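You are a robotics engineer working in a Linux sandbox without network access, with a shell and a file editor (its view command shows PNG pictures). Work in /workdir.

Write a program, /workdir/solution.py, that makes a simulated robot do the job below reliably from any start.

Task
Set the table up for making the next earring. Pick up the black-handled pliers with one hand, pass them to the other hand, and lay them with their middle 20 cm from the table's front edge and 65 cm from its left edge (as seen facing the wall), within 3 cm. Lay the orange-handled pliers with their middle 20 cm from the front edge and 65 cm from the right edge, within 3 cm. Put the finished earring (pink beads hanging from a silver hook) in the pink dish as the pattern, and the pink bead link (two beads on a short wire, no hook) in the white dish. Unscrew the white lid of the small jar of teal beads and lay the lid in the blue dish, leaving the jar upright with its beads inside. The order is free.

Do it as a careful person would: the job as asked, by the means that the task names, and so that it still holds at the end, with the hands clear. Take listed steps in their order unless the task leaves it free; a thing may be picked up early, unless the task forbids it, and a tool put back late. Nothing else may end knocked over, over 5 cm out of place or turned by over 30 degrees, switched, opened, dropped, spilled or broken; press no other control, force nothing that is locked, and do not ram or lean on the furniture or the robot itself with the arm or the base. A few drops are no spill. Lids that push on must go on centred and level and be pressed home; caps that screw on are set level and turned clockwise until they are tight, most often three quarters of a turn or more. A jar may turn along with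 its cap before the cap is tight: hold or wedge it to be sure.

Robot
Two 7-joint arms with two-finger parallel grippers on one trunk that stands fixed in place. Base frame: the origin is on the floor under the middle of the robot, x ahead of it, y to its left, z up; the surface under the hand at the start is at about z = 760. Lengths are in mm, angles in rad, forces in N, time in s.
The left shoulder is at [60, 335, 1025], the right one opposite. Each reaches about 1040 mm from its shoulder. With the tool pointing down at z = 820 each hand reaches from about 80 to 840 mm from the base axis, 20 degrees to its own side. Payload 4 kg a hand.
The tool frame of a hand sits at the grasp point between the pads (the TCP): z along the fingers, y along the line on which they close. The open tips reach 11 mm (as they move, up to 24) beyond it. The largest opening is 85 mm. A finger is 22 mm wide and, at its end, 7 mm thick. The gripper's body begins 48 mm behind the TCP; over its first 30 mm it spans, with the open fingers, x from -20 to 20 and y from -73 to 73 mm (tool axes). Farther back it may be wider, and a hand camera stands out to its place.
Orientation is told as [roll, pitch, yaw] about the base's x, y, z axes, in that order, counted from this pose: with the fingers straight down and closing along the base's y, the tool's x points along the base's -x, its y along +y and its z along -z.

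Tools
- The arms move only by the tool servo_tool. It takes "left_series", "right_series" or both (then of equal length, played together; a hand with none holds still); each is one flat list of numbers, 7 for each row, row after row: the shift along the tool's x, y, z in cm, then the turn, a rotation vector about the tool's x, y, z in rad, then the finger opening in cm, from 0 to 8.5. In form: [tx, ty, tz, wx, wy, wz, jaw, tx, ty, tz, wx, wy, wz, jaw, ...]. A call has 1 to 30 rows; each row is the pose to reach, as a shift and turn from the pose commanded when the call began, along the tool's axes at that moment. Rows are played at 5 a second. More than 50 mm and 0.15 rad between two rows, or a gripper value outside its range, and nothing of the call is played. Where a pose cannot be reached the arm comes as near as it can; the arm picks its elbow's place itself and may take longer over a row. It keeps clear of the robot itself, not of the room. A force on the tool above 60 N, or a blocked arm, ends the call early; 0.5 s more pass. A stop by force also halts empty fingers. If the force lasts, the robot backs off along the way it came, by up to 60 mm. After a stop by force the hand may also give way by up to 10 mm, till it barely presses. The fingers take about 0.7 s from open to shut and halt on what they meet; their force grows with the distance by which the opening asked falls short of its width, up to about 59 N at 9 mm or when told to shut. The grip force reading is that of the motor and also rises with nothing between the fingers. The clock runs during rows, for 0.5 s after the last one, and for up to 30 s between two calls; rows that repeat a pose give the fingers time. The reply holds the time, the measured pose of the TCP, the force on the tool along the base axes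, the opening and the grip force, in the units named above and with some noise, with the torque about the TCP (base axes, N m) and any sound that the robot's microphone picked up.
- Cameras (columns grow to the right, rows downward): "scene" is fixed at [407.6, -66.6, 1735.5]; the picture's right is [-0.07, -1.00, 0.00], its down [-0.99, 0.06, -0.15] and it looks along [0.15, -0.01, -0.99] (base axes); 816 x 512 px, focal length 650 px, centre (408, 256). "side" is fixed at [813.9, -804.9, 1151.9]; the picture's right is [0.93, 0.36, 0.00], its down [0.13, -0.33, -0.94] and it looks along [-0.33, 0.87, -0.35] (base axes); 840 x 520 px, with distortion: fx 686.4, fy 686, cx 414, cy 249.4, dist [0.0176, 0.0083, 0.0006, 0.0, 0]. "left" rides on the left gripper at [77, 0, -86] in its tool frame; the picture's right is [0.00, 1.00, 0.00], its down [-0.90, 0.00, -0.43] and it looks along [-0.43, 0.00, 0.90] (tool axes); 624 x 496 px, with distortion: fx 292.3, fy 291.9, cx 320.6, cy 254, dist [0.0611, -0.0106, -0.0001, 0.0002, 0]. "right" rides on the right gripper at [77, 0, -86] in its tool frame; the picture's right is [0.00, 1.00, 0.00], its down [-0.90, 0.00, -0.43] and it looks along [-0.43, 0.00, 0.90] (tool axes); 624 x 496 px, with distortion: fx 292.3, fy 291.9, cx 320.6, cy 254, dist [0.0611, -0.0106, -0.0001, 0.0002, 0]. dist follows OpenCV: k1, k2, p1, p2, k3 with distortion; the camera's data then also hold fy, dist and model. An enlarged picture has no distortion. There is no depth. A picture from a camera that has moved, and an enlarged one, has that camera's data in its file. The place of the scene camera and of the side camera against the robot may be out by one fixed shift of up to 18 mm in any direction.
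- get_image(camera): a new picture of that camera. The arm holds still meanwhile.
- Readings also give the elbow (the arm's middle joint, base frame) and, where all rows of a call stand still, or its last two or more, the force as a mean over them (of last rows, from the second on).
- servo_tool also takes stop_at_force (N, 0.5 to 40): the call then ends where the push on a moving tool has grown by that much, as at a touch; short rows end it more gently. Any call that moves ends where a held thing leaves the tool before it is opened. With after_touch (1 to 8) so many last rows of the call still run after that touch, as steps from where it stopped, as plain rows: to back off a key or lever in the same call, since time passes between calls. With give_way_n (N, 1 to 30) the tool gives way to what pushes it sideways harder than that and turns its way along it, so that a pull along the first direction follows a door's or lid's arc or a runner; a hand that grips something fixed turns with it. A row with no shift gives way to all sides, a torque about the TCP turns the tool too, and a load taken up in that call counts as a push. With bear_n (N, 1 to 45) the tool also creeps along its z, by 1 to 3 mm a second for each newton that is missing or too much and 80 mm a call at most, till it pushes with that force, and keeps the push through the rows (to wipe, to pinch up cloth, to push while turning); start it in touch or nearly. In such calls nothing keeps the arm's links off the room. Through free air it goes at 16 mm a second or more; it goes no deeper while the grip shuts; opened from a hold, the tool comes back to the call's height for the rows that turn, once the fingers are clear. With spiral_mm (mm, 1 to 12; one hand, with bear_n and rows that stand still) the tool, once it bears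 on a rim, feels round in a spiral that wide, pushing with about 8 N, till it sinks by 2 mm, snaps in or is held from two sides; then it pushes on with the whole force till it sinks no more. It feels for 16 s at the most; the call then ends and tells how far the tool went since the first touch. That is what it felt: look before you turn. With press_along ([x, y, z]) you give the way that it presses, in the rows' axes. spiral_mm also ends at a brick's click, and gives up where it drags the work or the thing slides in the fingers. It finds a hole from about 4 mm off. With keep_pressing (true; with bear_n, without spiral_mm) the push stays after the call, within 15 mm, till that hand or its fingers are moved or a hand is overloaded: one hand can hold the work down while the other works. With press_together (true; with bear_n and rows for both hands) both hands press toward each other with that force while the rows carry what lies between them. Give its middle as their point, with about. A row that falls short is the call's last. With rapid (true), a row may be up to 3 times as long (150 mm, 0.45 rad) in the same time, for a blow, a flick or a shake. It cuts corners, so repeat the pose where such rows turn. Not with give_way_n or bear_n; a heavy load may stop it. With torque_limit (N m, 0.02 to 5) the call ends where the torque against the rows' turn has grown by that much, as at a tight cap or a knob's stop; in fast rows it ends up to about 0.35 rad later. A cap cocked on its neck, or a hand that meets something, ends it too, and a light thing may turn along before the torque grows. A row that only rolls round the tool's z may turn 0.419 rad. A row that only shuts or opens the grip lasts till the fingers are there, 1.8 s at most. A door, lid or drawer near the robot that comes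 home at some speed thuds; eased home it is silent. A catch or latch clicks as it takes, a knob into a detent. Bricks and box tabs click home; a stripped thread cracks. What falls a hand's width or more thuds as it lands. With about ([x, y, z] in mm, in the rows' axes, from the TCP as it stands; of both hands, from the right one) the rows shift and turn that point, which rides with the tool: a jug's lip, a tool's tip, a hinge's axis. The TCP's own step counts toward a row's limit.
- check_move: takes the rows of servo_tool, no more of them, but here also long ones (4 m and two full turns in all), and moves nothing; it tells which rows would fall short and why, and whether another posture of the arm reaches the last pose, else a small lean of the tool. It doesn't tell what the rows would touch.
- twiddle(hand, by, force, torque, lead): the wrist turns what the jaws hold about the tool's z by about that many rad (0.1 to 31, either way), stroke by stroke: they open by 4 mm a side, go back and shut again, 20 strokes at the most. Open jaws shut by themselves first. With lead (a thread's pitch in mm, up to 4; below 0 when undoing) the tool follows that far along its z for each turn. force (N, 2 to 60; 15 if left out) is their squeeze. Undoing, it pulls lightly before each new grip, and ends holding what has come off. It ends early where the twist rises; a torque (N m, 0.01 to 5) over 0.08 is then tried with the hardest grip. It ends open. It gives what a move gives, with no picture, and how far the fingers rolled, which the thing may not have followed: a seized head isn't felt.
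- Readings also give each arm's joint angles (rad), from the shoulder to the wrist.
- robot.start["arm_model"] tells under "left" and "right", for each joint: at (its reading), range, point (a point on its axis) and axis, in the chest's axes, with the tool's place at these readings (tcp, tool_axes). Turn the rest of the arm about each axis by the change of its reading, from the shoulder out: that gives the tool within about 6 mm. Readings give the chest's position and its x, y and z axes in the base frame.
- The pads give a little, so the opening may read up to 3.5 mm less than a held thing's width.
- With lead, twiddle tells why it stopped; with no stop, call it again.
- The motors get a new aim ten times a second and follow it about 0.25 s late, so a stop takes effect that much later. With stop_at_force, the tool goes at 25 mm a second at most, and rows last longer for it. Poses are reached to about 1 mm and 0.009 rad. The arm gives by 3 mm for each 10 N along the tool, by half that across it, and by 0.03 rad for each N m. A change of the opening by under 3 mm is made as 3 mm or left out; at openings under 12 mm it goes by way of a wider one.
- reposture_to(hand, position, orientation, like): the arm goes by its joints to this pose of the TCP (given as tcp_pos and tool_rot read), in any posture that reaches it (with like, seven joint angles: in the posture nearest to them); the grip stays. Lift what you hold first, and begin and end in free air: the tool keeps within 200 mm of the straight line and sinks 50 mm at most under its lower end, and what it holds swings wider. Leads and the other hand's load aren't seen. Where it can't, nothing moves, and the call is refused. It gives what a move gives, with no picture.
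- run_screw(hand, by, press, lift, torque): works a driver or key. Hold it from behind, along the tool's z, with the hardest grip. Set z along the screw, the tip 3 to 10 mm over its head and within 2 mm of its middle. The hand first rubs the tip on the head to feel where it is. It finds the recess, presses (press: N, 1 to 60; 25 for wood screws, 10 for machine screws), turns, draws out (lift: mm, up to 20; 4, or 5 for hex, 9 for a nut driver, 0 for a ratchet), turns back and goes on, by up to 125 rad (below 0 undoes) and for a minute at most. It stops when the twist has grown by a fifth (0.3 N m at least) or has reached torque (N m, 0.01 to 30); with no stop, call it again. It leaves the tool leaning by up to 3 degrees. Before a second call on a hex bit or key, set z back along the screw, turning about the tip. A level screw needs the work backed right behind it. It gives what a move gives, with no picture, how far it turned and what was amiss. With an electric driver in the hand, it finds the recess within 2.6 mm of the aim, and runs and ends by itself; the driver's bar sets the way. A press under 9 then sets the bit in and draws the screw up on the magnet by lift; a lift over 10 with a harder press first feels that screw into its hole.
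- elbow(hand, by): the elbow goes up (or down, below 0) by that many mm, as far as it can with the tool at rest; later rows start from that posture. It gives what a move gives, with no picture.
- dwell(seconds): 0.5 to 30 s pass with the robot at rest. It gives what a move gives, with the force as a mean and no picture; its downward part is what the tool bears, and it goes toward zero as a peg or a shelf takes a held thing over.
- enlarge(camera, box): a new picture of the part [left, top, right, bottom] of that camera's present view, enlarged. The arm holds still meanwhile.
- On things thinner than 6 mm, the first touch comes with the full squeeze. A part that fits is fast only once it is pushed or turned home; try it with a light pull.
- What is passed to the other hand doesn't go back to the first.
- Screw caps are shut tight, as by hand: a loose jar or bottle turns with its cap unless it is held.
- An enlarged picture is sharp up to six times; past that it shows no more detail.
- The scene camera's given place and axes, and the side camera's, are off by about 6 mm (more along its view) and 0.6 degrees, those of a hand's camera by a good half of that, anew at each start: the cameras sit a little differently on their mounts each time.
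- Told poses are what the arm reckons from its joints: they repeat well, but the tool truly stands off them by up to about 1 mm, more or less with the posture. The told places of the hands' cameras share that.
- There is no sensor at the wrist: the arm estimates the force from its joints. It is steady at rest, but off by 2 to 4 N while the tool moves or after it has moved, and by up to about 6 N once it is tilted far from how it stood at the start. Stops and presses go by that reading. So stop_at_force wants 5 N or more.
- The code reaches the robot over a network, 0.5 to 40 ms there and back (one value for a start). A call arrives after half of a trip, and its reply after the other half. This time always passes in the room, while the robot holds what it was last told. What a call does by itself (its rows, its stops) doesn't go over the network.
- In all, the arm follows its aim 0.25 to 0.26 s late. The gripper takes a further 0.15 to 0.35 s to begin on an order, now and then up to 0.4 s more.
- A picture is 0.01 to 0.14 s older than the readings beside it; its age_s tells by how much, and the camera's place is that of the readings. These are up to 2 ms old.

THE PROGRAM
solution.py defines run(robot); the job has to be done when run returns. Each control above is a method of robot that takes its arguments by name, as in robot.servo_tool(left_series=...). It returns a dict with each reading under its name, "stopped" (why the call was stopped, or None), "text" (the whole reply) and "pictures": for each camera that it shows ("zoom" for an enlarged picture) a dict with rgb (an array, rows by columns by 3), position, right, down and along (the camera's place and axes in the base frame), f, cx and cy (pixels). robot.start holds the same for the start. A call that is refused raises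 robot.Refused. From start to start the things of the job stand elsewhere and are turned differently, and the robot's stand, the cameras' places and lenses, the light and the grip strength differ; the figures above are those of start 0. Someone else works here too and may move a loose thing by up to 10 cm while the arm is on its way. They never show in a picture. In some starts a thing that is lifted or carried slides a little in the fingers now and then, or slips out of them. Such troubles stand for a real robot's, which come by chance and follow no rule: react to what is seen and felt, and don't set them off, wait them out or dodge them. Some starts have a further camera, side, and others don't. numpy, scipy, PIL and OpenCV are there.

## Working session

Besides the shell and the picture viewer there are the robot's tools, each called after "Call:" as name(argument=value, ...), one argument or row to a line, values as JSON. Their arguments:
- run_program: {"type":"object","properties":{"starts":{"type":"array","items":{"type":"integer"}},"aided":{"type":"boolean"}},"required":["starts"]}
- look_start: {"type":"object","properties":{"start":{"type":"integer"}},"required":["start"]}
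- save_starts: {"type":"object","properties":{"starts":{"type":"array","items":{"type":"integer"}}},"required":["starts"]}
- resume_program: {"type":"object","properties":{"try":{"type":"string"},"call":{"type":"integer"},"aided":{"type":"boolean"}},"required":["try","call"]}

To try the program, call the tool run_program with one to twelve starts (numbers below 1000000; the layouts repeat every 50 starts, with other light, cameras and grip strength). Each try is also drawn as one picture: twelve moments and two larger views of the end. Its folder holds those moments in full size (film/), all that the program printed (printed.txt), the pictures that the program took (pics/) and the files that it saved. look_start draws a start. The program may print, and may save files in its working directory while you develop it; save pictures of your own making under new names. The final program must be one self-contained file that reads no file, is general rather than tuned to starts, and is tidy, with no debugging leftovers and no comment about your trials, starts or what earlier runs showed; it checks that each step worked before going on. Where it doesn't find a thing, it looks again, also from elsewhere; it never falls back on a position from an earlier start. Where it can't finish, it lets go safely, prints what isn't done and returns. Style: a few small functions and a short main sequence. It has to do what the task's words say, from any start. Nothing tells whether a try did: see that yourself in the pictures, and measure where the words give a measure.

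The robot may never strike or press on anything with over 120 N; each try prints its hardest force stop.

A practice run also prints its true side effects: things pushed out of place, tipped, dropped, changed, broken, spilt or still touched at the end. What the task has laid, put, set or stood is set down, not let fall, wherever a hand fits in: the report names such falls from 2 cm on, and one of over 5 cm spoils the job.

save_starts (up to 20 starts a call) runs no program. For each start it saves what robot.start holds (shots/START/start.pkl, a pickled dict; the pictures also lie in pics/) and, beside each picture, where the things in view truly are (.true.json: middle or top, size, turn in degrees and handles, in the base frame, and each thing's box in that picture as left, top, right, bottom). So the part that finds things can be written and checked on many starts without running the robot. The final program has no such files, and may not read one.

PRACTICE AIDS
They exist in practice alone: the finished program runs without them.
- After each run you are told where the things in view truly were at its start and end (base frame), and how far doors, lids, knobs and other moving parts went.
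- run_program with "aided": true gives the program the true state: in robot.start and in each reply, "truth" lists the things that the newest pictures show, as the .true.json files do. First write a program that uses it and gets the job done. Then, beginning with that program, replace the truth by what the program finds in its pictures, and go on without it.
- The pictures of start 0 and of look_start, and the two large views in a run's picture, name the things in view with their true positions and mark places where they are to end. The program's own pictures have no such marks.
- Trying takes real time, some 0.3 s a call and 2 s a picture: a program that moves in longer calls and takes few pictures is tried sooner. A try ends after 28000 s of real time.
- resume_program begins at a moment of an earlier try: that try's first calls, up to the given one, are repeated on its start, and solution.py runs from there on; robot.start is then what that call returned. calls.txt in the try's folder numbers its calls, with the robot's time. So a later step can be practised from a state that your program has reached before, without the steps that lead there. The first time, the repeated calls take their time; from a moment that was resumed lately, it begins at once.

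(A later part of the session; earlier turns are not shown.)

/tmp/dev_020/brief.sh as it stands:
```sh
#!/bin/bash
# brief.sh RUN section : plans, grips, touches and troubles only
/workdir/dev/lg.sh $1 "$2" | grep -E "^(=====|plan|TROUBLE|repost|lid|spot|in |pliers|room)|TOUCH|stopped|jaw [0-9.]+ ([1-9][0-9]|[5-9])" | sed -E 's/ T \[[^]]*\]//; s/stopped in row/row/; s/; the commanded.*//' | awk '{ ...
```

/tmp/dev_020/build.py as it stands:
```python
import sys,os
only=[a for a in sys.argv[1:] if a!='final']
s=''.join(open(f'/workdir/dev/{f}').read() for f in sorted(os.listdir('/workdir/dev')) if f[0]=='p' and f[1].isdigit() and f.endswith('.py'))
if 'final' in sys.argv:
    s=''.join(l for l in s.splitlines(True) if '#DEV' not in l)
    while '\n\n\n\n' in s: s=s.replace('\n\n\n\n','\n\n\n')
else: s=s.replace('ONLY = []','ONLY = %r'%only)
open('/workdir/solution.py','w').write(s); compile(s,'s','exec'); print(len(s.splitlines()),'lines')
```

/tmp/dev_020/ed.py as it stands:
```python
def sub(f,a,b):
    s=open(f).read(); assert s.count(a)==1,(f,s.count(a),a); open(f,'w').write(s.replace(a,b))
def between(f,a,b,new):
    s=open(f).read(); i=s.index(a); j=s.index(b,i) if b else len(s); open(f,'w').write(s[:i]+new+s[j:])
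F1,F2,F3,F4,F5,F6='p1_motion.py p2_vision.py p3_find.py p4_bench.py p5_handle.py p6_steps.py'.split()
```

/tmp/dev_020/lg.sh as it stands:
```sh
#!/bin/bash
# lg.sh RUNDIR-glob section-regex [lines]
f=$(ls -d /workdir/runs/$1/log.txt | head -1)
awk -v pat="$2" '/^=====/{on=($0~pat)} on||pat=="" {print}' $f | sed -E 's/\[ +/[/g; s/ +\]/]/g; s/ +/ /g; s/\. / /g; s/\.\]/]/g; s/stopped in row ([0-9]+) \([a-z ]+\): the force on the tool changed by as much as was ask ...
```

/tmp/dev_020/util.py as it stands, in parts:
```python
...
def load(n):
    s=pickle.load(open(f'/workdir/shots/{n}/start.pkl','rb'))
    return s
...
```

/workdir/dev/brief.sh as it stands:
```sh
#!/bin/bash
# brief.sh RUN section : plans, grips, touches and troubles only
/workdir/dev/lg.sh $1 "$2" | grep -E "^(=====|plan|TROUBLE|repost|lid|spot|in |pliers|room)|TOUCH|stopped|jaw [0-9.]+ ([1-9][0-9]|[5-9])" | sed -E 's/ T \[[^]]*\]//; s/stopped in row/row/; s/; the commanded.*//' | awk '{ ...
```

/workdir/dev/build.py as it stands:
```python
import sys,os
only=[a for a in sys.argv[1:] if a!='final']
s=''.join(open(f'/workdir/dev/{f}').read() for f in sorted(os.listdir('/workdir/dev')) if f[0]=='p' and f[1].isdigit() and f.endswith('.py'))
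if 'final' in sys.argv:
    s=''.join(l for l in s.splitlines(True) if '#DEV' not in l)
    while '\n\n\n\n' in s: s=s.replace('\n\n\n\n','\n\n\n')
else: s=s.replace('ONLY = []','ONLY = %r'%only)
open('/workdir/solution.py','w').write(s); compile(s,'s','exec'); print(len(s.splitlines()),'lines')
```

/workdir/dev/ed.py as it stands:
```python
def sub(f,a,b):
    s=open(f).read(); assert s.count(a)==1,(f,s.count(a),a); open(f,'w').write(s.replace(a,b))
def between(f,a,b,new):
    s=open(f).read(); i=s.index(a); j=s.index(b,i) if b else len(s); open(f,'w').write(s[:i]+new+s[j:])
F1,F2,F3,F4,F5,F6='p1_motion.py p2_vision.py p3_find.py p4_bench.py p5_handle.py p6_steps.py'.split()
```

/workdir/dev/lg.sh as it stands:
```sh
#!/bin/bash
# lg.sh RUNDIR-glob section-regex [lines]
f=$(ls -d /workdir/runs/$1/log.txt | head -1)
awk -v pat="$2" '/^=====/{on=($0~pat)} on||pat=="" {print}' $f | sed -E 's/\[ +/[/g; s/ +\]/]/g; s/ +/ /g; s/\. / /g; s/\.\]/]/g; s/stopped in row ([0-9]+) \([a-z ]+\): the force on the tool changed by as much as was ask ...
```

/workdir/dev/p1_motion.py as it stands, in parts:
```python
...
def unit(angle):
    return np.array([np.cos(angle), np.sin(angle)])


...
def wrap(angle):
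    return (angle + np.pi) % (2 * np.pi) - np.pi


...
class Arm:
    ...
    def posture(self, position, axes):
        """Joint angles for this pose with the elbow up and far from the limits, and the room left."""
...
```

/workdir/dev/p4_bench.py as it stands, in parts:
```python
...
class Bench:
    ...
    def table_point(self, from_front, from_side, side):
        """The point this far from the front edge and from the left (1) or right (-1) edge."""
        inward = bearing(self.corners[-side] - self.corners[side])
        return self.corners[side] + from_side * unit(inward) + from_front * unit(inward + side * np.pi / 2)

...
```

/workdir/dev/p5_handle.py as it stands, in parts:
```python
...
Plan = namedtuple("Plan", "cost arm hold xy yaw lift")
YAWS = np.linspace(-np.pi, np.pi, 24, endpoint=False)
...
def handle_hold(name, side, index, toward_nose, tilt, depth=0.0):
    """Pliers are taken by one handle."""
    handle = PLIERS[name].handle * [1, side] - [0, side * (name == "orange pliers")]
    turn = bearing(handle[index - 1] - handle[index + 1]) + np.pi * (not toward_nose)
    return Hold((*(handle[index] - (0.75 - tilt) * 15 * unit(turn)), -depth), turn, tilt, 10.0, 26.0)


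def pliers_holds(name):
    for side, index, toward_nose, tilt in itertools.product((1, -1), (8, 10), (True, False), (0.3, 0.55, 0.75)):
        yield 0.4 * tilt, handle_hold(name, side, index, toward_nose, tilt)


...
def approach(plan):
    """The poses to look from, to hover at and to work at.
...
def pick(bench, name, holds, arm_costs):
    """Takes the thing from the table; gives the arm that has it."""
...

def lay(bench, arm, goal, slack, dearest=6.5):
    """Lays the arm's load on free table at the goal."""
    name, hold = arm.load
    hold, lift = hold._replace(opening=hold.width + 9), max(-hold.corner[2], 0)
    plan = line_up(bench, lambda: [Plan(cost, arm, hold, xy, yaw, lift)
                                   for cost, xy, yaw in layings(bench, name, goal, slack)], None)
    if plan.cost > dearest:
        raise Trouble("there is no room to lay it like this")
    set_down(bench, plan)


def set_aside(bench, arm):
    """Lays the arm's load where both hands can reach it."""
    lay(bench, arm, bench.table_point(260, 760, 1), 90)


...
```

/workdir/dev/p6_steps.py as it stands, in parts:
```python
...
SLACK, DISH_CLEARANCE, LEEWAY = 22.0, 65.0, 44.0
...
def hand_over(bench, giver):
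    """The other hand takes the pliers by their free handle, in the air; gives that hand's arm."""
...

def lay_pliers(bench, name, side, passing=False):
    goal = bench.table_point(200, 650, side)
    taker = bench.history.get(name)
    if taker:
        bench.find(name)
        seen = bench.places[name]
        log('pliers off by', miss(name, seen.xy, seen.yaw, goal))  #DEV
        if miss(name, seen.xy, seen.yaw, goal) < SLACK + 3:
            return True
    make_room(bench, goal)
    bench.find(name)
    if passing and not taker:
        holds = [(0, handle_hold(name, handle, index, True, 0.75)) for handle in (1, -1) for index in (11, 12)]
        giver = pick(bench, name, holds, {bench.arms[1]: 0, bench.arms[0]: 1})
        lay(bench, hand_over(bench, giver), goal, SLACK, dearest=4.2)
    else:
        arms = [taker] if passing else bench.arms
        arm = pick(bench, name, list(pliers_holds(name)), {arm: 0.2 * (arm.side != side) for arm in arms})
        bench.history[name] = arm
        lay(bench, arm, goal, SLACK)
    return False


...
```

View /workdir/runs/039_start45/film.png

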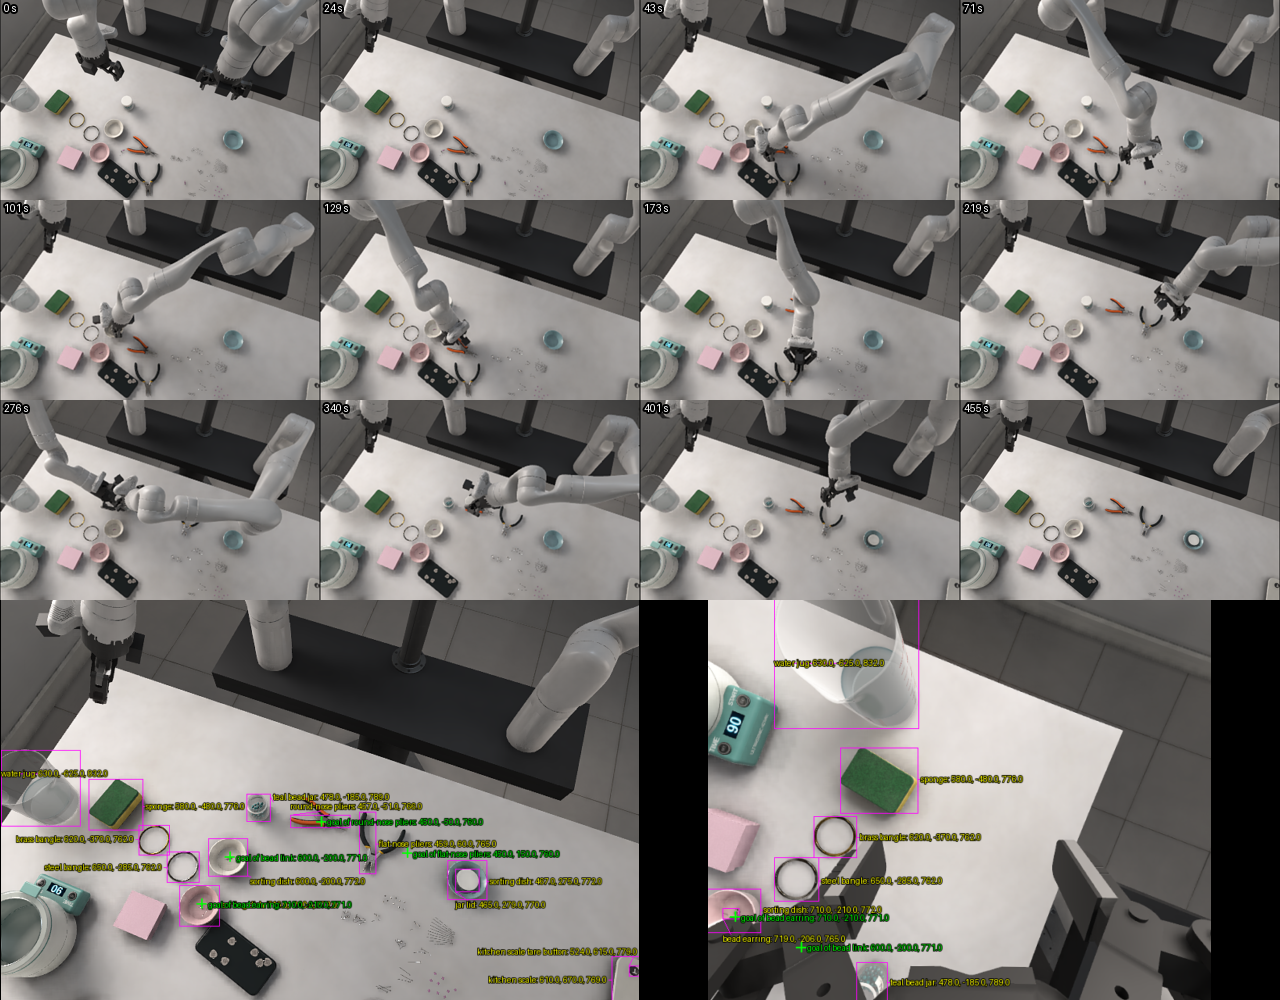

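```bash
cd /workdir/dev && cp ../solution.py final_039.py && python build.py; ls ../runs/039_start45 ../runs/039_start45/pics | head -30; wc -l ../runs/039_start45/calls.txt; sed -n 150,156p ../runs/039_start45/calls.txt | cut -c1-250
```

```text
1436 lines
../runs/039_start45:
calls.txt
film
film.png
pics
printed.txt
solution.py

../runs/039_start45/pics:
000_left.json
000_left.png
000_right.json
000_right.png
000_scene.json
000_scene.png
000_side.json
000_side.png
011_left.json
011_left.png
014_left.json
014_left.png
015_zoom.json
015_zoom.png
016_zoom.json
016_zoom.png
019_right.json
019_right.png
023_right.json
023_right.png
024_zoom.json
368 ../runs/039_start45/calls.txt
150 160.1 s servo_tool
151 160.1 s check_move
152 163.6 s servo_tool
153 163.6 s check_move
154 163.6 s get_image
155 164.0 s check_move
156 165.6 s servo_tool
```

View /workdir/runs/039_start43/film.png

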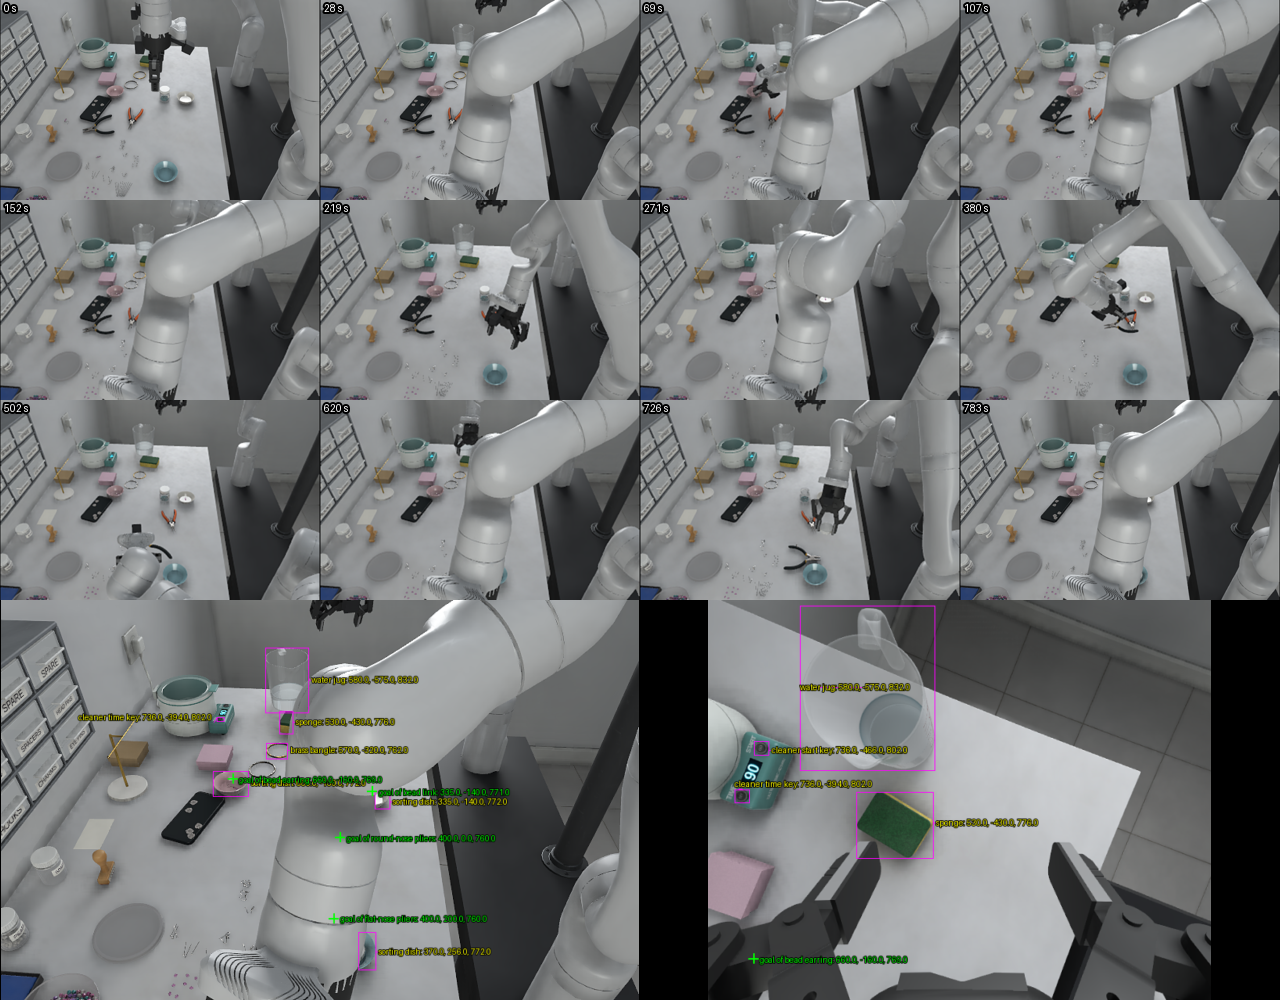

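```bash
cd /workdir/dev && cat > t38.py <<'E'
import sys; sys.path.insert(0,'/workdir')
import numpy as np, solution as S
arms=[S.Arm(None,n,{}) for n in ('left','right')]
name='black pliers'
giv=[S.handle_hold(name,h,i,True,0.75) for h in (1,-1) for i in (11,12)]
gen=[h for _,h in S.pliers_holds(name)]
def ok(arm,holds,xy,yaw):
    return any(all(arm.posture(*p)[1]>0.12 for p in S.approach(S.Plan(0,arm,h,xy,yaw,0.))) for h in holds)
print('yaws',np.degrees(S.YAWS[::2]).round())
for x in (350,450,550,650,750,850):
    print(x,end=' ')
    for y in (-100,50,200):
        s=''
        for yaw in S.YAWS[::2]:
            xy=np.array([x,y])+30*S.unit(yaw)
            l,r=[ok(a,giv,xy,yaw) for a in arms]
            s+='B' if l and r else 'R' if r else 'L' if l else 'r' if ok(arms[1],gen,xy,yaw) else 'l' if ok(arms[0],gen,xy,yaw) else '.'
        print(s,end='   ')
    print()
E
python t38.py
```

```text
yaws [-180. -150. -120.  -90.  -60.  -30.    0.   30.   60.   90.  120.  150.]
350 rLLBRrrrrRRR   rLLLrrrrLRRR   rLLLrrrrLBBR   
450 rLLBRRrLRRRR   rLLLRRrLLRRR   rLLLLrrLBBRR   
550 rrLLBBBLRRRr   rrLLBRBLBRRr   rrLLLRRBBBRr   
650 rrLLBBBLRRRr   rrLLLRBBBRRr   rrrLLBRBBBRr   
750 rrrLBBBBRRrr   rrrLLBBBBRrr   rrrLLLBBBRll   
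850 rrrlLBBRRR.r   rrrLLBBBRRll   llllLLBBB.ll   
```

```bash
cd /workdir/dev && cat > e3.py <<'E'
from ed import *
sub(F5,'''def lay(bench, arm, goal, slack, dearest=6.5):
    """Lays the arm's load on free table at the goal."""
''','''def lay(bench, arm, goal, slack, dearest=6.5, yaw_cost=lambda yaw: 0):
    """Lays the arm's load on free table at the goal."""
''')
sub(F5,'''[Plan(cost, arm, hold, xy, yaw, lift)
                                   for cost, xy, yaw in layings''','''[Plan(cost + yaw_cost(yaw), arm, hold, xy, yaw, lift)
                                   for cost, xy, yaw in layings''')
sub(F5,'''def set_aside(bench, arm):
    """Lays the arm's load where both hands can reach it."""
    lay(bench, arm, bench.table_point(260, 760, 1), 90)
''','''def set_aside(bench, arm, **options):
    """Lays the arm's load where both hands can reach it."""
    lay(bench, arm, bench.table_point(260, 760, 1), 90, **options)
''')
sub(F6,'''def lay_pliers(bench, name, side, passing=False):
''','''def pass_pliers(bench, name, goal):
    """Takes, passes and lays the pliers; if they lie badly for that, the first hand only turns them this time."""
    giving = [handle_hold(name, side, index, True, 0.75) for side in (1, -1) for index in (11, 12)]
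    holds = [(0, hold) for hold in giving] + [(5 + cost, hold) for cost, hold in pliers_holds(name)]
    first = bench.history.get("first hand")
    costs = {arm: 20 * (arm is not first) if first else arm.side > 0 for arm in bench.arms}
    giver = bench.history["first hand"] = pick(bench, name, holds, costs)
    if giver.load[1] in giving:
        lay(bench, hand_over(bench, giver), goal, SLACK, dearest=4.2)
    else:
        set_aside(bench, giver, yaw_cost=lambda yaw: abs(wrap(yaw + giver.side * np.pi / 2)))


def lay_pliers(bench, name, side, passing=False):
''')
sub(F6,'''        holds = [(0, handle_hold(name, handle, index, True, 0.75)) for handle in (1, -1) for index in (11, 12)]
        giver = pick(bench, name, holds, {bench.arms[1]: 0, bench.arms[0]: 1})
        lay(bench, hand_over(bench, giver), goal, SLACK, dearest=4.2)
''','''        pass_pliers(bench, name, goal)
''')
E
python e3.py && python build.py
```

```text
1447 lines
```

Call:
run_program(
  starts=[41,43,45,47,48,49],
  aided=false,
)

```text
start 41: the program ran to its end; ended at 534 s after 453 calls; force stops 0; side effects: none; picture: runs/040_start41/film.png
truly, at the start (base frame, mm): flat-nose pliers middle [789.0, 36.0, 765.0], turned -90.0 degrees; work table top [700.0, 100.0, 760.0], turned -90.0 degrees; round-nose pliers middle [649.0, -9.0, 766.0], turned -90.0 degrees; sorting dish middle [760.0, -160.0, 772.0], turned -90.0 degrees; bead link middle [744.0, 196.0, 763.0], turned 114.0 degrees; sorting dish middle [548.0, -291.0, 772.0], turned -55.0 degrees; teal bead jar middle [530.0, -140.0, 789.0], turned -90.0 degrees; sorting dish middle [523.0, 181.0, 772.0], turned 159.0 degrees; jar lid middle [530.0, -140.0, 815.0], turned -90.0 degrees; ear hook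 middle [655.0, 176.0, 761.0], turned -29.0 degrees; ear hook middle [671.0, 150.0, 761.0], turned -5.0 degrees; ear hook middle [671.0, 120.0, 761.0], turned 9.0 degrees; ear hook middle [642.0, 255.0, 761.0], turned -35.0 degrees; ear hook middle [670.0, 145.0, 761.0], turned -92.0 degrees; ear hook middle [670.0, 119.0, 761.0], turned -166.0 degrees; round-nose pliers handle middle [623.0, -13.0, 766.0], turned to -0.0 degrees (shut 0.0, open 15.0)
truly, at the end (base frame, mm): flat-nose pliers middle [485.0, 194.0, 765.0], turned -113.0 degrees; work table top [700.0, 100.0, 760.0], turned -90.0 degrees; round-nose pliers middle [508.0, -1.0, 766.0], turned -88.0 degrees; sorting dish middle [760.0, -160.0, 772.0], turned -90.0 degrees; bead link middle [547.0, -291.0, 767.0], turned 30.0 degrees; sorting dish middle [548.0, -291.0, 772.0], turned -55.0 degrees; teal bead jar middle [531.0, -140.0, 789.0], turned -81.0 degrees; sorting dish middle [552.0, 153.0, 772.0], turned 155.0 degrees; kitchen scale tare button middle [574.0, 665.0, 779.0], slid to -0.0 (shut 0.0, open 2.0); sponge middle [630.0, -430.0, 776.0]; water jug middle [680.0, -575.0, 832.0], turned -70.0 degrees; kitchen scale middle [660.0, 720.0, 769.0], turned -90.0 degrees; brass bangle middle [670.0, -320.0, 762.0], turned -90.0 degrees; head pin middle [618.0, 314.0, 761.0], turned 160.0 degrees; head pin middle [622.0, 314.0, 761.0], turned 164.0 degrees; head pin middle [626.0, 313.0, 761.0], turned 169.0 degrees
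truly, parts that move: round-nose pliers handle turns from 0 (shut) to 15 (open) degrees: -0 at the start, -0 to -0 on the way, -0 at the end; kitchen scale tare button slides from 0 (shut) to 2 (open) mm: -0 at the start, -0 to -0 on the way, -0 at the end; bead drop turns from -125 (shut) to 125 (open) degrees: -101.7 at the start, -101.7 to 41.3 on the way, -4.6 at the end; cleaner start key slides from 0 (shut) to 2 (open) mm: -0 at the start, -0 to -0 on the way, -0 at the end; pin end turns from 0 (shut) to 85 (open) degrees: -0 at the start, -0 to -0 on the way, -0 at the end; pin end turns from 0 (shut) to 85 (open) degrees: 0 at the start, 0 to 0 on the way, 0 at the end; pin end turns from 0 (shut) to 85 (open) degrees: 0 at the start, 0 to 0 on the way, 0 at the end; pin end turns from 0 (shut) to 85 (open) degrees: 0 at the start, 0 to 0 on the way, 0 at the end
Interrupted: the fingers closed on nothing
Interrupted: the fingers closed on nothing
Interrupted: the fingers closed on nothing
Interrupted: the fingers closed on nothing
Interrupted: the fingers closed on nothing

start 43: the program ran to its end; ended at 462 s after 364 calls; force stops 0; side effects: none; picture: runs/040_start43/film.png
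truly, at the start (base frame, mm): flat-nose pliers middle [689.0, 36.0, 765.0], turned -90.0 degrees; work table top [600.0, 100.0, 760.0], turned -90.0 degrees; round-nose pliers middle [564.0, -3.0, 766.0], turned -90.0 degrees; sorting dish middle [660.0, -160.0, 772.0], turned -90.0 degrees; bead link middle [644.0, 196.0, 763.0], turned 114.0 degrees; sorting dish middle [335.0, -140.0, 772.0], turned 117.0 degrees; teal bead jar middle [430.0, -140.0, 789.0], turned -90.0 degrees; sorting dish middle [402.0, 248.0, 772.0], turned -152.0 degrees; jar lid middle [430.0, -140.0, 815.0], turned -90.0 degrees; steel bangle middle [600.0, -235.0, 762.0], turned -90.0 degrees; brass bangle middle [570.0, -320.0, 762.0], turned -90.0 degrees; round-nose pliers handle middle [538.0, -7.0, 766.0], turned to -0.0 degrees (shut 0.0, open 15.0); gift box lid middle [720.0, -260.0, 781.0], turned -90.0 degrees; ear hook middle [555.0, 176.0, 761.0], turned -29.0 degrees; gift box middle [720.0, -260.0, 773.0], turned -90.0 degrees; ear hook middle [571.0, 150.0, 761.0], turned -5.0 degrees
truly, at the end (base frame, mm): flat-nose pliers middle [384.0, 195.0, 765.0], turned 142.0 degrees; work table top [600.0, 100.0, 760.0], turned -90.0 degrees; round-nose pliers middle [407.0, 3.0, 766.0], turned -58.0 degrees; sorting dish middle [660.0, -160.0, 772.0], turned -90.0 degrees; bead link middle [334.0, -141.0, 767.0], turned 44.0 degrees; sorting dish middle [335.0, -140.0, 772.0], turned 117.0 degrees; teal bead jar middle [430.0, -139.0, 789.0], turned -74.0 degrees; sorting dish middle [424.0, 267.0, 772.0], turned -154.0 degrees; water jug middle [580.0, -575.0, 832.0], turned -70.0 degrees; kitchen scale tare button middle [474.0, 665.0, 779.0], slid to -0.0 (shut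 0.0, open 2.0); sponge middle [530.0, -430.0, 776.0]; kitchen scale middle [560.0, 720.0, 769.0], turned -90.0 degrees; brass bangle middle [570.0, -320.0, 762.0], turned -90.0 degrees; cleaner start key middle [736.0, -466.0, 802.0], slid to -0.0 (shut 0.0, open 2.0); head pin middle [518.0, 314.0, 761.0], turned 160.0 degrees; head pin middle [522.0, 314.0, 761.0], turned 164.0 degrees
truly, parts that move: round-nose pliers handle turns from 0 (shut) to 15 (open) degrees: -0 at the start, -0 to -0 on the way, -0 at the end; kitchen scale tare button slides from 0 (shut) to 2 (open) mm: -0 at the start, -0 to -0 on the way, -0 at the end; cleaner time key slides from 0 (shut) to 2 (open) mm: -0 at the start, -0 to -0 on the way, -0 at the end; cleaner start key slides from 0 (shut) to 2 (open) mm: -0 at the start, -0 to -0 on the way, -0 at the end; flat-nose pliers handle turns from 0 (shut) to 24 (open) degrees: -0 at the start, -0 to -0 on the way, -0 at the end; bead drop turns from -125 (shut) to 125 (open) degrees: -101.7 at the start, -101.7 to -0.8 on the way, -0.8 at the end; phone side button slides from 0 (shut) to 1 (open) mm: -0 at the start, -0 to -0 on the way, -0 at the end; pin end turns from 0 (shut) to 85 (open) degrees: -0 at the start, -0 to -0 on the way, -0 at the end

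start 45: the program ran to its end; ended at 444 s after 331 calls; force stops 0; side effects: none; picture: runs/040_start45/film.png
truly, at the start (base frame, mm): flat-nose pliers middle [739.0, -14.0, 765.0], turned -90.0 degrees; work table top [650.0, 50.0, 760.0], turned -90.0 degrees; round-nose pliers middle [644.0, -54.0, 766.0], turned -90.0 degrees; sorting dish middle [710.0, -210.0, 772.0], turned -90.0 degrees; bead link middle [694.0, 146.0, 763.0], turned 114.0 degrees; sorting dish middle [600.0, -200.0, 772.0], turned -90.0 degrees; teal bead jar middle [480.0, -190.0, 789.0], turned -90.0 degrees; sorting dish middle [468.0, 275.0, 772.0], turned 77.0 degrees; jar lid middle [480.0, -190.0, 815.0], turned -90.0 degrees; steel bangle middle [650.0, -285.0, 762.0], turned -90.0 degrees; brass bangle middle [620.0, -370.0, 762.0], turned -90.0 degrees; bead drop middle [667.0, -130.0, 763.0], turned to -101.7 degrees (shut -125.0, open 125.0); round-nose pliers handle middle [618.0, -58.0, 766.0], turned to -0.0 degrees (shut 0.0, open 15.0); ear hook middle [605.0, 126.0, 761.0], turned -29.0 degrees; ear hook middle [593.0, 205.0, 761.0], turned -35.0 degrees; ear hook middle [621.0, 100.0, 761.0], turned -5.0 degrees
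truly, at the end (base frame, mm): flat-nose pliers middle [456.0, 160.0, 765.0], turned 66.0 degrees; work table top [650.0, 50.0, 760.0], turned -90.0 degrees; round-nose pliers middle [445.0, -47.0, 766.0], turned 65.0 degrees; bead earring middle [718.0, -209.0, 765.0], turned -37.0 degrees; sorting dish middle [710.0, -210.0, 772.0], turned -90.0 degrees; bead link middle [598.0, -201.0, 767.0], turned 30.0 degrees; sorting dish middle [600.0, -200.0, 772.0], turned -90.0 degrees; teal bead jar middle [477.0, -186.0, 789.0], turned -74.0 degrees; sorting dish middle [468.0, 274.0, 772.0], turned 77.0 degrees; kitchen scale tare button middle [524.0, 615.0, 779.0], slid to -0.0 (shut 0.0, open 2.0); sponge middle [580.0, -480.0, 776.0]; water jug middle [630.0, -625.0, 832.0], turned -70.0 degrees; kitchen scale middle [610.0, 670.0, 769.0], turned -90.0 degrees; brass bangle middle [620.0, -370.0, 762.0], turned -90.0 degrees; steel bangle middle [650.0, -285.0, 762.0], turned -90.0 degrees; jar lid middle [465.0, 272.0, 770.0], turned -54.0 degrees
truly, parts that move: bead drop turns from -125 (shut) to 125 (open) degrees: -101.7 at the start, -125 to -96.8 on the way, -117.1 at the end; round-nose pliers handle turns from 0 (shut) to 15 (open) degrees: -0 at the start, -0 to -0 on the way, -0 at the end; kitchen scale tare button slides from 0 (shut) to 2 (open) mm: -0 at the start, -0 to -0 on the way, -0 at the end; cleaner time key slides from 0 (shut) to 2 (open) mm: -0 at the start, -0 to -0 on the way, -0 at the end; cleaner start key slides from 0 (shut) to 2 (open) mm: -0 at the start, -0 to -0 on the way, -0 at the end; pin end turns from 0 (shut) to 85 (open) degrees: -0 at the start, -0 to -0 on the way, 0 at the end; flat-nose pliers handle turns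 from 0 (shut) to 24 (open) degrees: -0 at the start, -0 to -0 on the way, -0 at the end
Interrupted: the fingers closed on nothing

start 47: the program ran to its end; ended at 455 s after 352 calls; force stops 0; side effects: none; picture: runs/040_start47/film.png
truly, at the start (base frame, mm): flat-nose pliers middle [739.0, -14.0, 765.0], turned -90.0 degrees; work table top [650.0, 50.0, 760.0], turned -90.0 degrees; round-nose pliers middle [591.0, -31.0, 766.0], turned -90.0 degrees; bead earring middle [751.0, 82.0, 761.0], turned 60.0 degrees; sorting dish middle [607.0, -168.0, 772.0], turned 48.0 degrees; bead link middle [694.0, 146.0, 763.0], turned 114.0 degrees; sorting dish middle [380.0, -265.0, 772.0], turned 154.0 degrees; teal bead jar middle [480.0, -190.0, 789.0], turned -90.0 degrees; sorting dish middle [509.0, 241.0, 772.0], turned -163.0 degrees; jar lid middle [480.0, -190.0, 815.0], turned -90.0 degrees; brass bangle middle [620.0, -370.0, 762.0], turned -90.0 degrees; ear hook middle [605.0, 126.0, 761.0], turned -29.0 degrees; ear hook middle [593.0, 205.0, 761.0], turned -35.0 degrees; sponge middle [580.0, -480.0, 776.0]; ear hook middle [621.0, 100.0, 761.0], turned -5.0 degrees; ear hook middle [620.0, 95.0, 761.0], turned -92.0 degrees
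truly, at the end (base frame, mm): flat-nose pliers middle [446.0, 159.0, 765.0], turned 65.0 degrees; work table top [650.0, 50.0, 760.0], turned -90.0 degrees; round-nose pliers middle [453.0, -53.0, 766.0], turned -144.0 degrees; sorting dish middle [607.0, -168.0, 772.0], turned 48.0 degrees; bead link middle [381.0, -266.0, 767.0], turned 57.0 degrees; sorting dish middle [380.0, -265.0, 772.0], turned 154.0 degrees; teal bead jar middle [478.0, -186.0, 789.0], turned -90.0 degrees; sorting dish middle [509.0, 239.0, 772.0], turned -162.0 degrees; kitchen scale tare button middle [524.0, 615.0, 779.0], slid to -0.0 (shut 0.0, open 2.0); sponge middle [580.0, -480.0, 776.0]; water jug middle [630.0, -625.0, 832.0], turned -70.0 degrees; kitchen scale middle [610.0, 670.0, 769.0], turned -90.0 degrees; brass bangle middle [620.0, -370.0, 762.0], turned -90.0 degrees; steel bangle middle [650.0, -285.0, 762.0], turned -90.0 degrees; teardrop pendant mould middle [750.0, 580.0, 764.0], turned -90.0 degrees; cleaner time key middle [786.0, -444.0, 802.0], slid to -0.0 (shut 0.0, open 2.0)
truly, parts that move: kitchen scale tare button slides from 0 (shut) to 2 (open) mm: -0 at the start, -0 to -0 on the way, -0 at the end; cleaner time key slides from 0 (shut) to 2 (open) mm: -0 at the start, -0 to -0 on the way, -0 at the end; cleaner start key slides from 0 (shut) to 2 (open) mm: -0 at the start, -0 to -0 on the way, -0 at the end; flat-nose pliers handle turns from 0 (shut) to 24 (open) degrees: -0 at the start, -0 to -0 on the way, -0 at the end; round-nose pliers handle turns from 0 (shut) to 15 (open) degrees: -0 at the start, -0 to -0 on the way, -0 at the end; bead drop turns from -125 (shut) to 125 (open) degrees: -101.7 at the start, -101.7 to -4.1 on the way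, -4.1 at the end
Interrupted: stopped in row 1 (right hand): the arm was blocked (upper arm on something outside); the commanded pose is now the measured one

start 48: the program ran to its end; ended at 393 s after 314 calls; force stops 0; side effects: none; picture: runs/040_start48/film.png
truly, at the start (base frame, mm): flat-nose pliers middle [839.0, -14.0, 765.0], turned -90.0 degrees; work table top [750.0, 50.0, 760.0], turned -90.0 degrees; round-nose pliers middle [692.0, -54.0, 766.0], turned -90.0 degrees; sorting dish middle [810.0, -210.0, 772.0], turned -90.0 degrees; sorting dish middle [572.0, -321.0, 772.0], turned -14.0 degrees; teal bead jar middle [580.0, -190.0, 789.0], turned -90.0 degrees; sorting dish middle [417.0, 163.0, 772.0], turned 66.0 degrees; jar lid middle [580.0, -190.0, 815.0], turned -90.0 degrees; brass bangle middle [720.0, -370.0, 762.0], turned -90.0 degrees; sponge middle [680.0, -480.0, 776.0]; steel bangle middle [750.0, -285.0, 762.0], turned -90.0 degrees; round-nose pliers handle middle [666.0, -58.0, 766.0], turned to -0.0 degrees (shut 0.0, open 15.0)
truly, at the end (base frame, mm): flat-nose pliers middle [557.0, 160.0, 765.0], turned 50.0 degrees; work table top [750.0, 50.0, 760.0], turned -90.0 degrees; round-nose pliers middle [559.0, -49.0, 766.0], turned -88.0 degrees; sorting dish middle [810.0, -210.0, 772.0], turned -90.0 degrees; bead link middle [570.0, -320.0, 767.0], turned 41.0 degrees; sorting dish middle [572.0, -321.0, 772.0], turned -14.0 degrees; teal bead jar middle [579.0, -188.0, 789.0], turned -75.0 degrees; sorting dish middle [416.0, 163.0, 772.0], turned 67.0 degrees; kitchen scale tare button middle [624.0, 615.0, 779.0], slid to -0.0 (shut 0.0, open 2.0); sponge middle [680.0,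 -480.0, 776.0]; water jug middle [730.0, -625.0, 832.0], turned -70.0 degrees; kitchen scale middle [710.0, 670.0, 769.0], turned -90.0 degrees; brass bangle middle [720.0, -370.0, 762.0], turned -90.0 degrees
truly, parts that move: round-nose pliers handle turns from 0 (shut) to 15 (open) degrees: -0 at the start, -0 to -0 on the way, -0 at the end; kitchen scale tare button slides from 0 (shut) to 2 (open) mm: -0 at the start, -0 to -0 on the way, -0 at the end; cleaner start key slides from 0 (shut) to 2 (open) mm: -0 at the start, -0 to -0 on the way, -0 at the end; cleaner time key slides from 0 (shut) to 2 (open) mm: -0 at the start, -0 to -0 on the way, -0 at the end; flat-nose pliers handle turns from 0 (shut) to 24 (open) degrees: -0 at the start, -0 to -0 on the way, -0 at the end; bead drop turns from -125 (shut) to 125 (open) degrees: -101.7 at the start, -101.7 to 125 on the way, 123.4 at the end; pin end turns from 0 (shut) to 85 (open) degrees: 0 at the start, 0 to 0 on the way, 0 at the end; pin end turns from 0 (shut) to 85 (open) degrees: 0 at the start, 0 to 0 on the way, 0 at the end
Interrupted: the fingers closed on nothing

start 49: the program ran to its end; ended at 445 s after 351 calls; force stops 0; side effects: none; picture: runs/040_start49/film.png
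truly, at the start (base frame, mm): flat-nose pliers middle [789.0, 36.0, 765.0], turned -90.0 degrees; work table top [700.0, 100.0, 760.0], turned -90.0 degrees; round-nose pliers middle [674.0, -16.0, 766.0], turned -90.0 degrees; bead earring middle [937.0, 42.0, 761.0], turned 155.0 degrees; sorting dish middle [760.0, -160.0, 772.0], turned -90.0 degrees; bead link middle [744.0, 196.0, 763.0], turned 114.0 degrees; sorting dish middle [431.0, -164.0, 772.0], turned -14.0 degrees; teal bead jar middle [530.0, -140.0, 789.0], turned -90.0 degrees; sorting dish middle [414.0, 141.0, 772.0], turned 30.0 degrees; jar lid middle [530.0, -140.0, 815.0], turned -90.0 degrees; ear hook middle [643.0, 255.0, 761.0], turned -35.0 degrees; ear hook middle [655.0, 176.0, 761.0], turned -29.0 degrees; ear hook middle [671.0, 150.0, 761.0], turned -5.0 degrees; head pin middle [631.0, 313.0, 761.0], turned 174.0 degrees; ear hook middle [670.0, 145.0, 761.0], turned -92.0 degrees; head pin middle [643.0, 314.0, 761.0], turned -174.0 degrees
truly, at the end (base frame, mm): flat-nose pliers middle [509.0, 191.0, 765.0], turned -69.0 degrees; work table top [700.0, 100.0, 760.0], turned -90.0 degrees; round-nose pliers middle [504.0, -4.0, 766.0], turned -116.0 degrees; bead earring middle [748.0, -160.0, 765.0], turned 146.0 degrees; sorting dish middle [760.0, -160.0, 772.0], turned -90.0 degrees; bead link middle [431.0, -165.0, 767.0], turned 44.0 degrees; sorting dish middle [431.0, -164.0, 772.0], turned -14.0 degrees; teal bead jar middle [527.0, -136.0, 789.0], turned -87.0 degrees; sorting dish middle [413.0, 142.0, 772.0], turned 30.0 degrees; kitchen scale tare button middle [574.0, 665.0, 779.0], slid to -0.0 (shut 0.0, open 2.0); sponge middle [630.0, -430.0, 776.0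]; water jug middle [680.0, -575.0, 832.0], turned -70.0 degrees; kitchen scale middle [660.0, 720.0, 769.0], turned -90.0 degrees; brass bangle middle [670.0, -320.0, 762.0], turned -90.0 degrees; flat-nose pliers handle middle [490.0, 225.0, 764.0], turned to -0.0 degrees (shut 0.0, open 24.0)
truly, parts that move: round-nose pliers handle turns from 0 (shut) to 15 (open) degrees: -0 at the start, -0 to -0 on the way, -0 at the end; kitchen scale tare button slides from 0 (shut) to 2 (open) mm: -0 at the start, -0 to -0 on the way, -0 at the end; cleaner start key slides from 0 (shut) to 2 (open) mm: -0 at the start, -0 to -0 on the way, -0 at the end; flat-nose pliers handle turns from 0 (shut) to 24 (open) degrees: -0 at the start, -0 to 0.5 on the way, -0 at the end; pin end turns from 0 (shut) to 85 (open) degrees: -0 at the start, -0 to -0 on the way, -0 at the end; pin end turns from 0 (shut) to 85 (open) degrees: 0 at the start, 0 to 0 on the way, 0 at the end; pin end turns from 0 (shut) to 85 (open) degrees: 0 at the start, 0 to 0 on the way, 0 at the end; pin end turns from 0 (shut) to 85 (open) degrees: 0 at the start, 0 to 0 on the way, 0 at the end
Interrupted: something is in the way
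```

```bash
cd /workdir/dev; for s in 41 45 47 48 49; do echo "#### $s"; grep -n -E "=====|TROUBLE" ../runs/040_start$s/log.txt | grep -B1 TROUBLE | cut -c1-100; done; n=$(grep -n TROUBLE ../runs/040_start47/log.txt | head -1 | cut -d: -f1); sed -n $((n-14)),$((n+8))p ../runs/040_start47/log.txt | sed -E 's/\[ +/[/g; s/ +\]/]/g; s/ +/ /g; s/\. / /g; s/ T \[[^]]*\]//' | cut -c1-200
```

```text
#### 41
27:===== put the earring in the pink dish
91:TROUBLE the fingers closed on nothing
116:TROUBLE the fingers closed on nothing
141:TROUBLE the fingers closed on nothing
168:TROUBLE the fingers closed on nothing
194:TROUBLE the fingers closed on nothing
#### 45
121:===== lay the orange pliers
141:TROUBLE the fingers closed on nothing
#### 47
207:===== unscrew the lid and lay it in the blue dish
265:TROUBLE stopped in row 1 (right hand): the arm was blocked (upper arm on something outside); the
#### 48
27:===== put the earring in the pink dish
50:TROUBLE the fingers closed on nothing
#### 49
27:===== put the earring in the pink dish
81:TROUBLE something is in the way
 308.4 left [481.8 -184.2 836.8] [-0.3 -0.4 -0.2] [-134 34 -0.] F [-3.1 1 0.3] jaw 44.5 68.9 [0.85 1.4 1.28] 
 310.9 left [477.8 -182.6 836.3] [0.8 0.3 -0.5] [-76 34 0.] F [0.1 0.5 -0.4] jaw 44.5 68.6 [1 0.39 -0.19] 
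 312.9 left [477.7 -182.5 840.] [-0.1 0.1 -10.3] [-76 34 0.] F [-0.3 0.6 -2.4] jaw 44.5 69.3 [0.99 0.4 -0.17] stopped in row 7 (left hand): the force on the tool changed by as much as was asked; the c
 314.4 left [477.6 -183.5 839.7] [-0.1 -1 -0.3] [-76 35 -0.] F [-1.4 0.2 -0.3] jaw 57.2 0.0 [0.99 0.39 -0.18] 
 316.9 left [483.3 -183.1 838.1] [0.6 1 0.7] [-133 34 -0.] F [-1.7 -0.6 0.1] jaw 57.2 0.1 [0.8 1.38 1.29] 
 319.1 left [482.5 -183.7 837.3] [-0.8 -0.6 -0.8] [-133 34 -0.] F [-4.6 1.3 -0.4] jaw 44.5 68.5 [0.81 1.38 1.28] 
 321.5 left [477.6 -182 838.] [-0.1 0.4 0.7] [-76 35 0.] F [-1.7 0.6 -0.7] jaw 44.5 68.3 [0.98 0.38 -0.18] 
 324.2 left [478 -182.5 851.7] [0.4 -0.5 -0.3] [-76 35 -0.] F [-1.2 0.3 -1.2] jaw 44.5 68.2 [0.96 0.41 -0.15] 
 325.3 left [473.3 -165.8 896.5] [-0.6 0.1 0.1] [-76 35 0.] F [-1.5 0.5 -1.4] jaw 44.5 68.1 [0.89 0.49 -0.1] 
 326.9 left [510.8 -77.6 918.3] [1 -0.1 -0.7] [-105 35 0.] F [-1.1 -0.8 -0.6] jaw 44.5 68.6 [0.85 1.09 0.71] 
plan 0.90 left [-2 0 3] [0 0.6 45 57.] [507.8 238.7] -75
 328.5 right [473.8 -202.2 796.1] [0 0 0.] [75 55 0.] F [-0.6 0.7 -0.8] jaw 58.5 0.1 [1.25 0.61 0.59] 
 329.8 right [474.3 -202 870.6] [0.5 0.2 0.6] [75 55 0.] F [0.8 1.7 -0.9] jaw 58.5 0.0 [1.1 0.68 0.55] 
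 333.3 right [478.7 -212.6 875.] [48.7 257.4 -165.] [77 54 -2.] F [0.2 1.3 -0.2] jaw 58.5 0.1 [1.45 1.41 0.27] stopped in row 1 (right hand): the arm was blocked (upper arm on something outside); the 
TROUBLE stopped in row 1 (right hand): the arm was blocked (upper arm on something outside); the commanded pose is now the measured one
plan 0.11 left [-2 0 3] [0 0.6 45 54.] [528.7 37.7] 0
 339.6 right [429.8 -469.5 1040.9] [-0.2 0.5 0.9] [-69 25 -0.] F [2 -0.1 1.4] jaw 85.3 0.1 [1.1 1.71 -2.04] 
 343.5 left [410.7 37.4 869.9] [0.5 -0.3 -0.1] [0 35 -0.] F [-0.3 1.4 -0.8] jaw 44.5 68.4 [-0.03 0.16 -0.93] 
pic 49
glance left [529 38.] []
plan 0.03 left [-2 0 3] [0 0.6 45 54.] [528.7 37.7] 0
 346.5 left [522.9 38.6 871.6] [-0.6 0.9 -0.6] [0 34 0.] F [-1 1.3 -0.5] jaw 44.5 68.6 [-0 0.21 -0.76] 
 347.4 left [523.7 37.8 827.1] [0.2 0.1 -0.1] [0 34 0.] F [-0.8 1.9 -1.7] jaw 44.5 68.4 [-0.03 0.09 -0.78] 
```

```bash
cd /workdir/dev; C=150 ./brief.sh 040_start41 "earring|link" | head -48
```

```text
===== put the earring in the pink dish
spot earring []
spot earring [([671.1, -25.7], -100, 1.0)]
plan 4.45 left [-21.8 0 0] [0 0 5.7 14] [671.1 -25.7] -100
spot earring [([670.8, -25.7], -99, 1.0)]
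plan 4.42 left [-21.8 0 0] [0 0 5.7 14] [670.8 -25.7] -99
 68.8 left [673.3 -14.9 788.8] [0.7 0.1 10.2] [-100 -0 0] F [-1 0.6 -0.2] jaw 13.7 0.0 [0.49 1.39 1.08] TOUCH 16 
TROUBLE the fingers closed on nothing
spot earring [([670.3, -24.6], -91, 1.0)]
plan 4.43 right [0.2 -0 0] [3.14 0 5.7 14] [670.3 -24.6] -91
spot earring [([670.7, -25.6], -91, 0.99)]
plan 4.39 right [0.2 -0 0] [3.14 0 5.7 14] [670.7 -25.6] -91
 93.5 right [671.8 -14.3 788.6] [1 0.5 10] [89 -0 0] F [0.4 -1.5 1] jaw 14.4 0.1 [0.97 1.45 0.76] TOUCH 14 
TROUBLE the fingers closed on nothing
spot earring [([670.3, -24.8], -92, 1.0)]
plan 4.91 right [-0.9 -0 0] [3.14 0.35 5.7 14] [670.3 -24.8] -92
spot earring [([670.6, -25.3], -91, 1.0)]
plan 4.88 right [-0.9 -0 0] [3.14 0.35 5.7 14] [670.6 -25.3] -91
 118.0 right [671.6 -22.9 789.9] [0.9 -0.5 9] [89 20 -0] F [0.1 0.6 1.4] jaw 13.7 0.3 [1 1.17 0.75] TOUCH 15 
TROUBLE the fingers closed on nothing
spot earring [([670.3, -25.0], -90, 1.0)]
plan 5.07 left [-5.1 0 0] [0 0.35 5.7 14] [670.3 -25] -90
spot earring [([670.9, -26.5], -90, 1.0)]
plan 4.87 left [-5.1 0 0] [0 0.35 5.7 14] [670.9 -26.5] -90
 151.1 left [672.1 -23.6 789.9] [1.2 -0.2 9] [-90 20 0] F [0.4 -2.1 -0.1] jaw 13.7 0.1 [0.34 1.01 1.01] TOUCH 16 
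TROUBLE the fingers closed on nothing
spot earring [([673.3, -29.7], -71, 0.99)]
plan 3.80 left [-6.2 0 0] [0 0.15 5.7 14] [673.3 -29.7] -71
spot earring [([673.9, -32.0], -70, 0.96)]
plan 3.60 left [-6.2 0 0] [0 0.15 5.7 14] [673.9 -32] -70
 181.3 left [675 -33.1 788.4] [0.7 -0.1 8.4] [-70 9 0] F [-0.7 -0.7 0.2] jaw 14.4 0.1 [0.34 1.13 0.59] TOUCH 15 
TROUBLE the fingers closed on nothing
spot earring [([674.9, -35.2], -70, 0.99)]
plan 4.16 right [-0.9 -0 0] [3.14 0.35 5.7 14] [674.9 -35.2] -70
spot earring [([676.1, -36.4], -67, 0.95)]
plan 4.34 right [-1.6 -0 0] [3.14 0.45 5.7 14] [676.1 -36.4] -67
 206.4 right [675.7 -35.3 786.4] [0 0.2 5.4] [113 26 0] F [0 -0.2 0.2] jaw 14.4 0.0 [0.97 1.44 1.34] TOUCH 17 
 209.1 right [675.8 -35.1 786.4] [0 0 0] [113 26 0] F [0.3 -0.2 -0.5] jaw 5.9 57.1 [0.97 1.44 1.34] 
plan 0.58 right [-1.6 -0 0] [3.14 0.55 5.7 14] [762.9 -158.4] -180
 214.4 right [656.1 -158.3 873.1] [0.3 0.1 0.1] [-0 32 0] F [-0.8 -0.7 0.4] jaw 5.6 57.1 [1.24 0.56 -1.4] 
spot pink dish [([758.3, -159.5], 0, 0.58)]
plan 0.57 right [-1.6 -0 0] [3.14 0.55 5.7 14] [763.1 -158.2] -165
 216.7 right [761.5 -159.3 874.3] [-0 -0.7 -0.1] [15 31 0] F [0.3 0.5 0.7] jaw 5.6 57.4 [1.17 0.71 -0.74] 
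 220.7 right [761.8 -158.8 807.1] [0.3 -0.2 13.9] [16 32 0] F [-0.5 -0.3 0.5] jaw 5.6 57.0 [1.29 0.57 -0.87] TOUCH 13 
spot pink dish [([759.4, -159.8], 0, 0.55)]
in dish [('earring', [19.5, 4.0], 0.97)]
===== put the bead link in the white dish
spot link [([745.4, 194.6], -156, 0.02)]
```

```bash
cd /workdir/runs; grep -l "was blocked" */log.txt */printed.txt 2>/dev/null; grep -h "was blocked" */log.txt | grep -o "blocked ([a-z ]*)" | sort | uniq -c; grep -n -E "^[0-9]+ (32[5-9]|33[0-4])\.[0-9] s" 040_start47/calls.txt | cut -d: -f2- | cut -c1-120; ls 040_start47/film; grep -v -E "servo_tool$|check_move$|get_image$|enlarge$" 039_start43/calls.txt | cut -c1-150 | grep -v "as much as" | head -20; ls 039_start43/pics | grep -c png
```

```text
009_start7/log.txt
019_start57/log.txt
040_start47/log.txt
009_start7/printed.txt
019_start57/printed.txt
040_start47/printed.txt
      8 blocked (hand on something outside)
      2 blocked (upper arm on something outside)
249 325.3 s servo_tool
250 326.9 s servo_tool
251 328.5 s servo_tool
252 329.8 s servo_tool
253 329.8 s check_move
254 333.3 s servo_tool
255 334.9 s check_move
00_0s.png
01_25s.png
02_45s.png
03_70s.png
04_97s.png
05_126s.png
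06_167s.png
07_213s.png
08_274s.png
09_340s.png
10_423s.png
11_455s.png
331 416.1 s reposture_to
537 716.6 s reposture_to
560 752.7 s reposture_to
112
```

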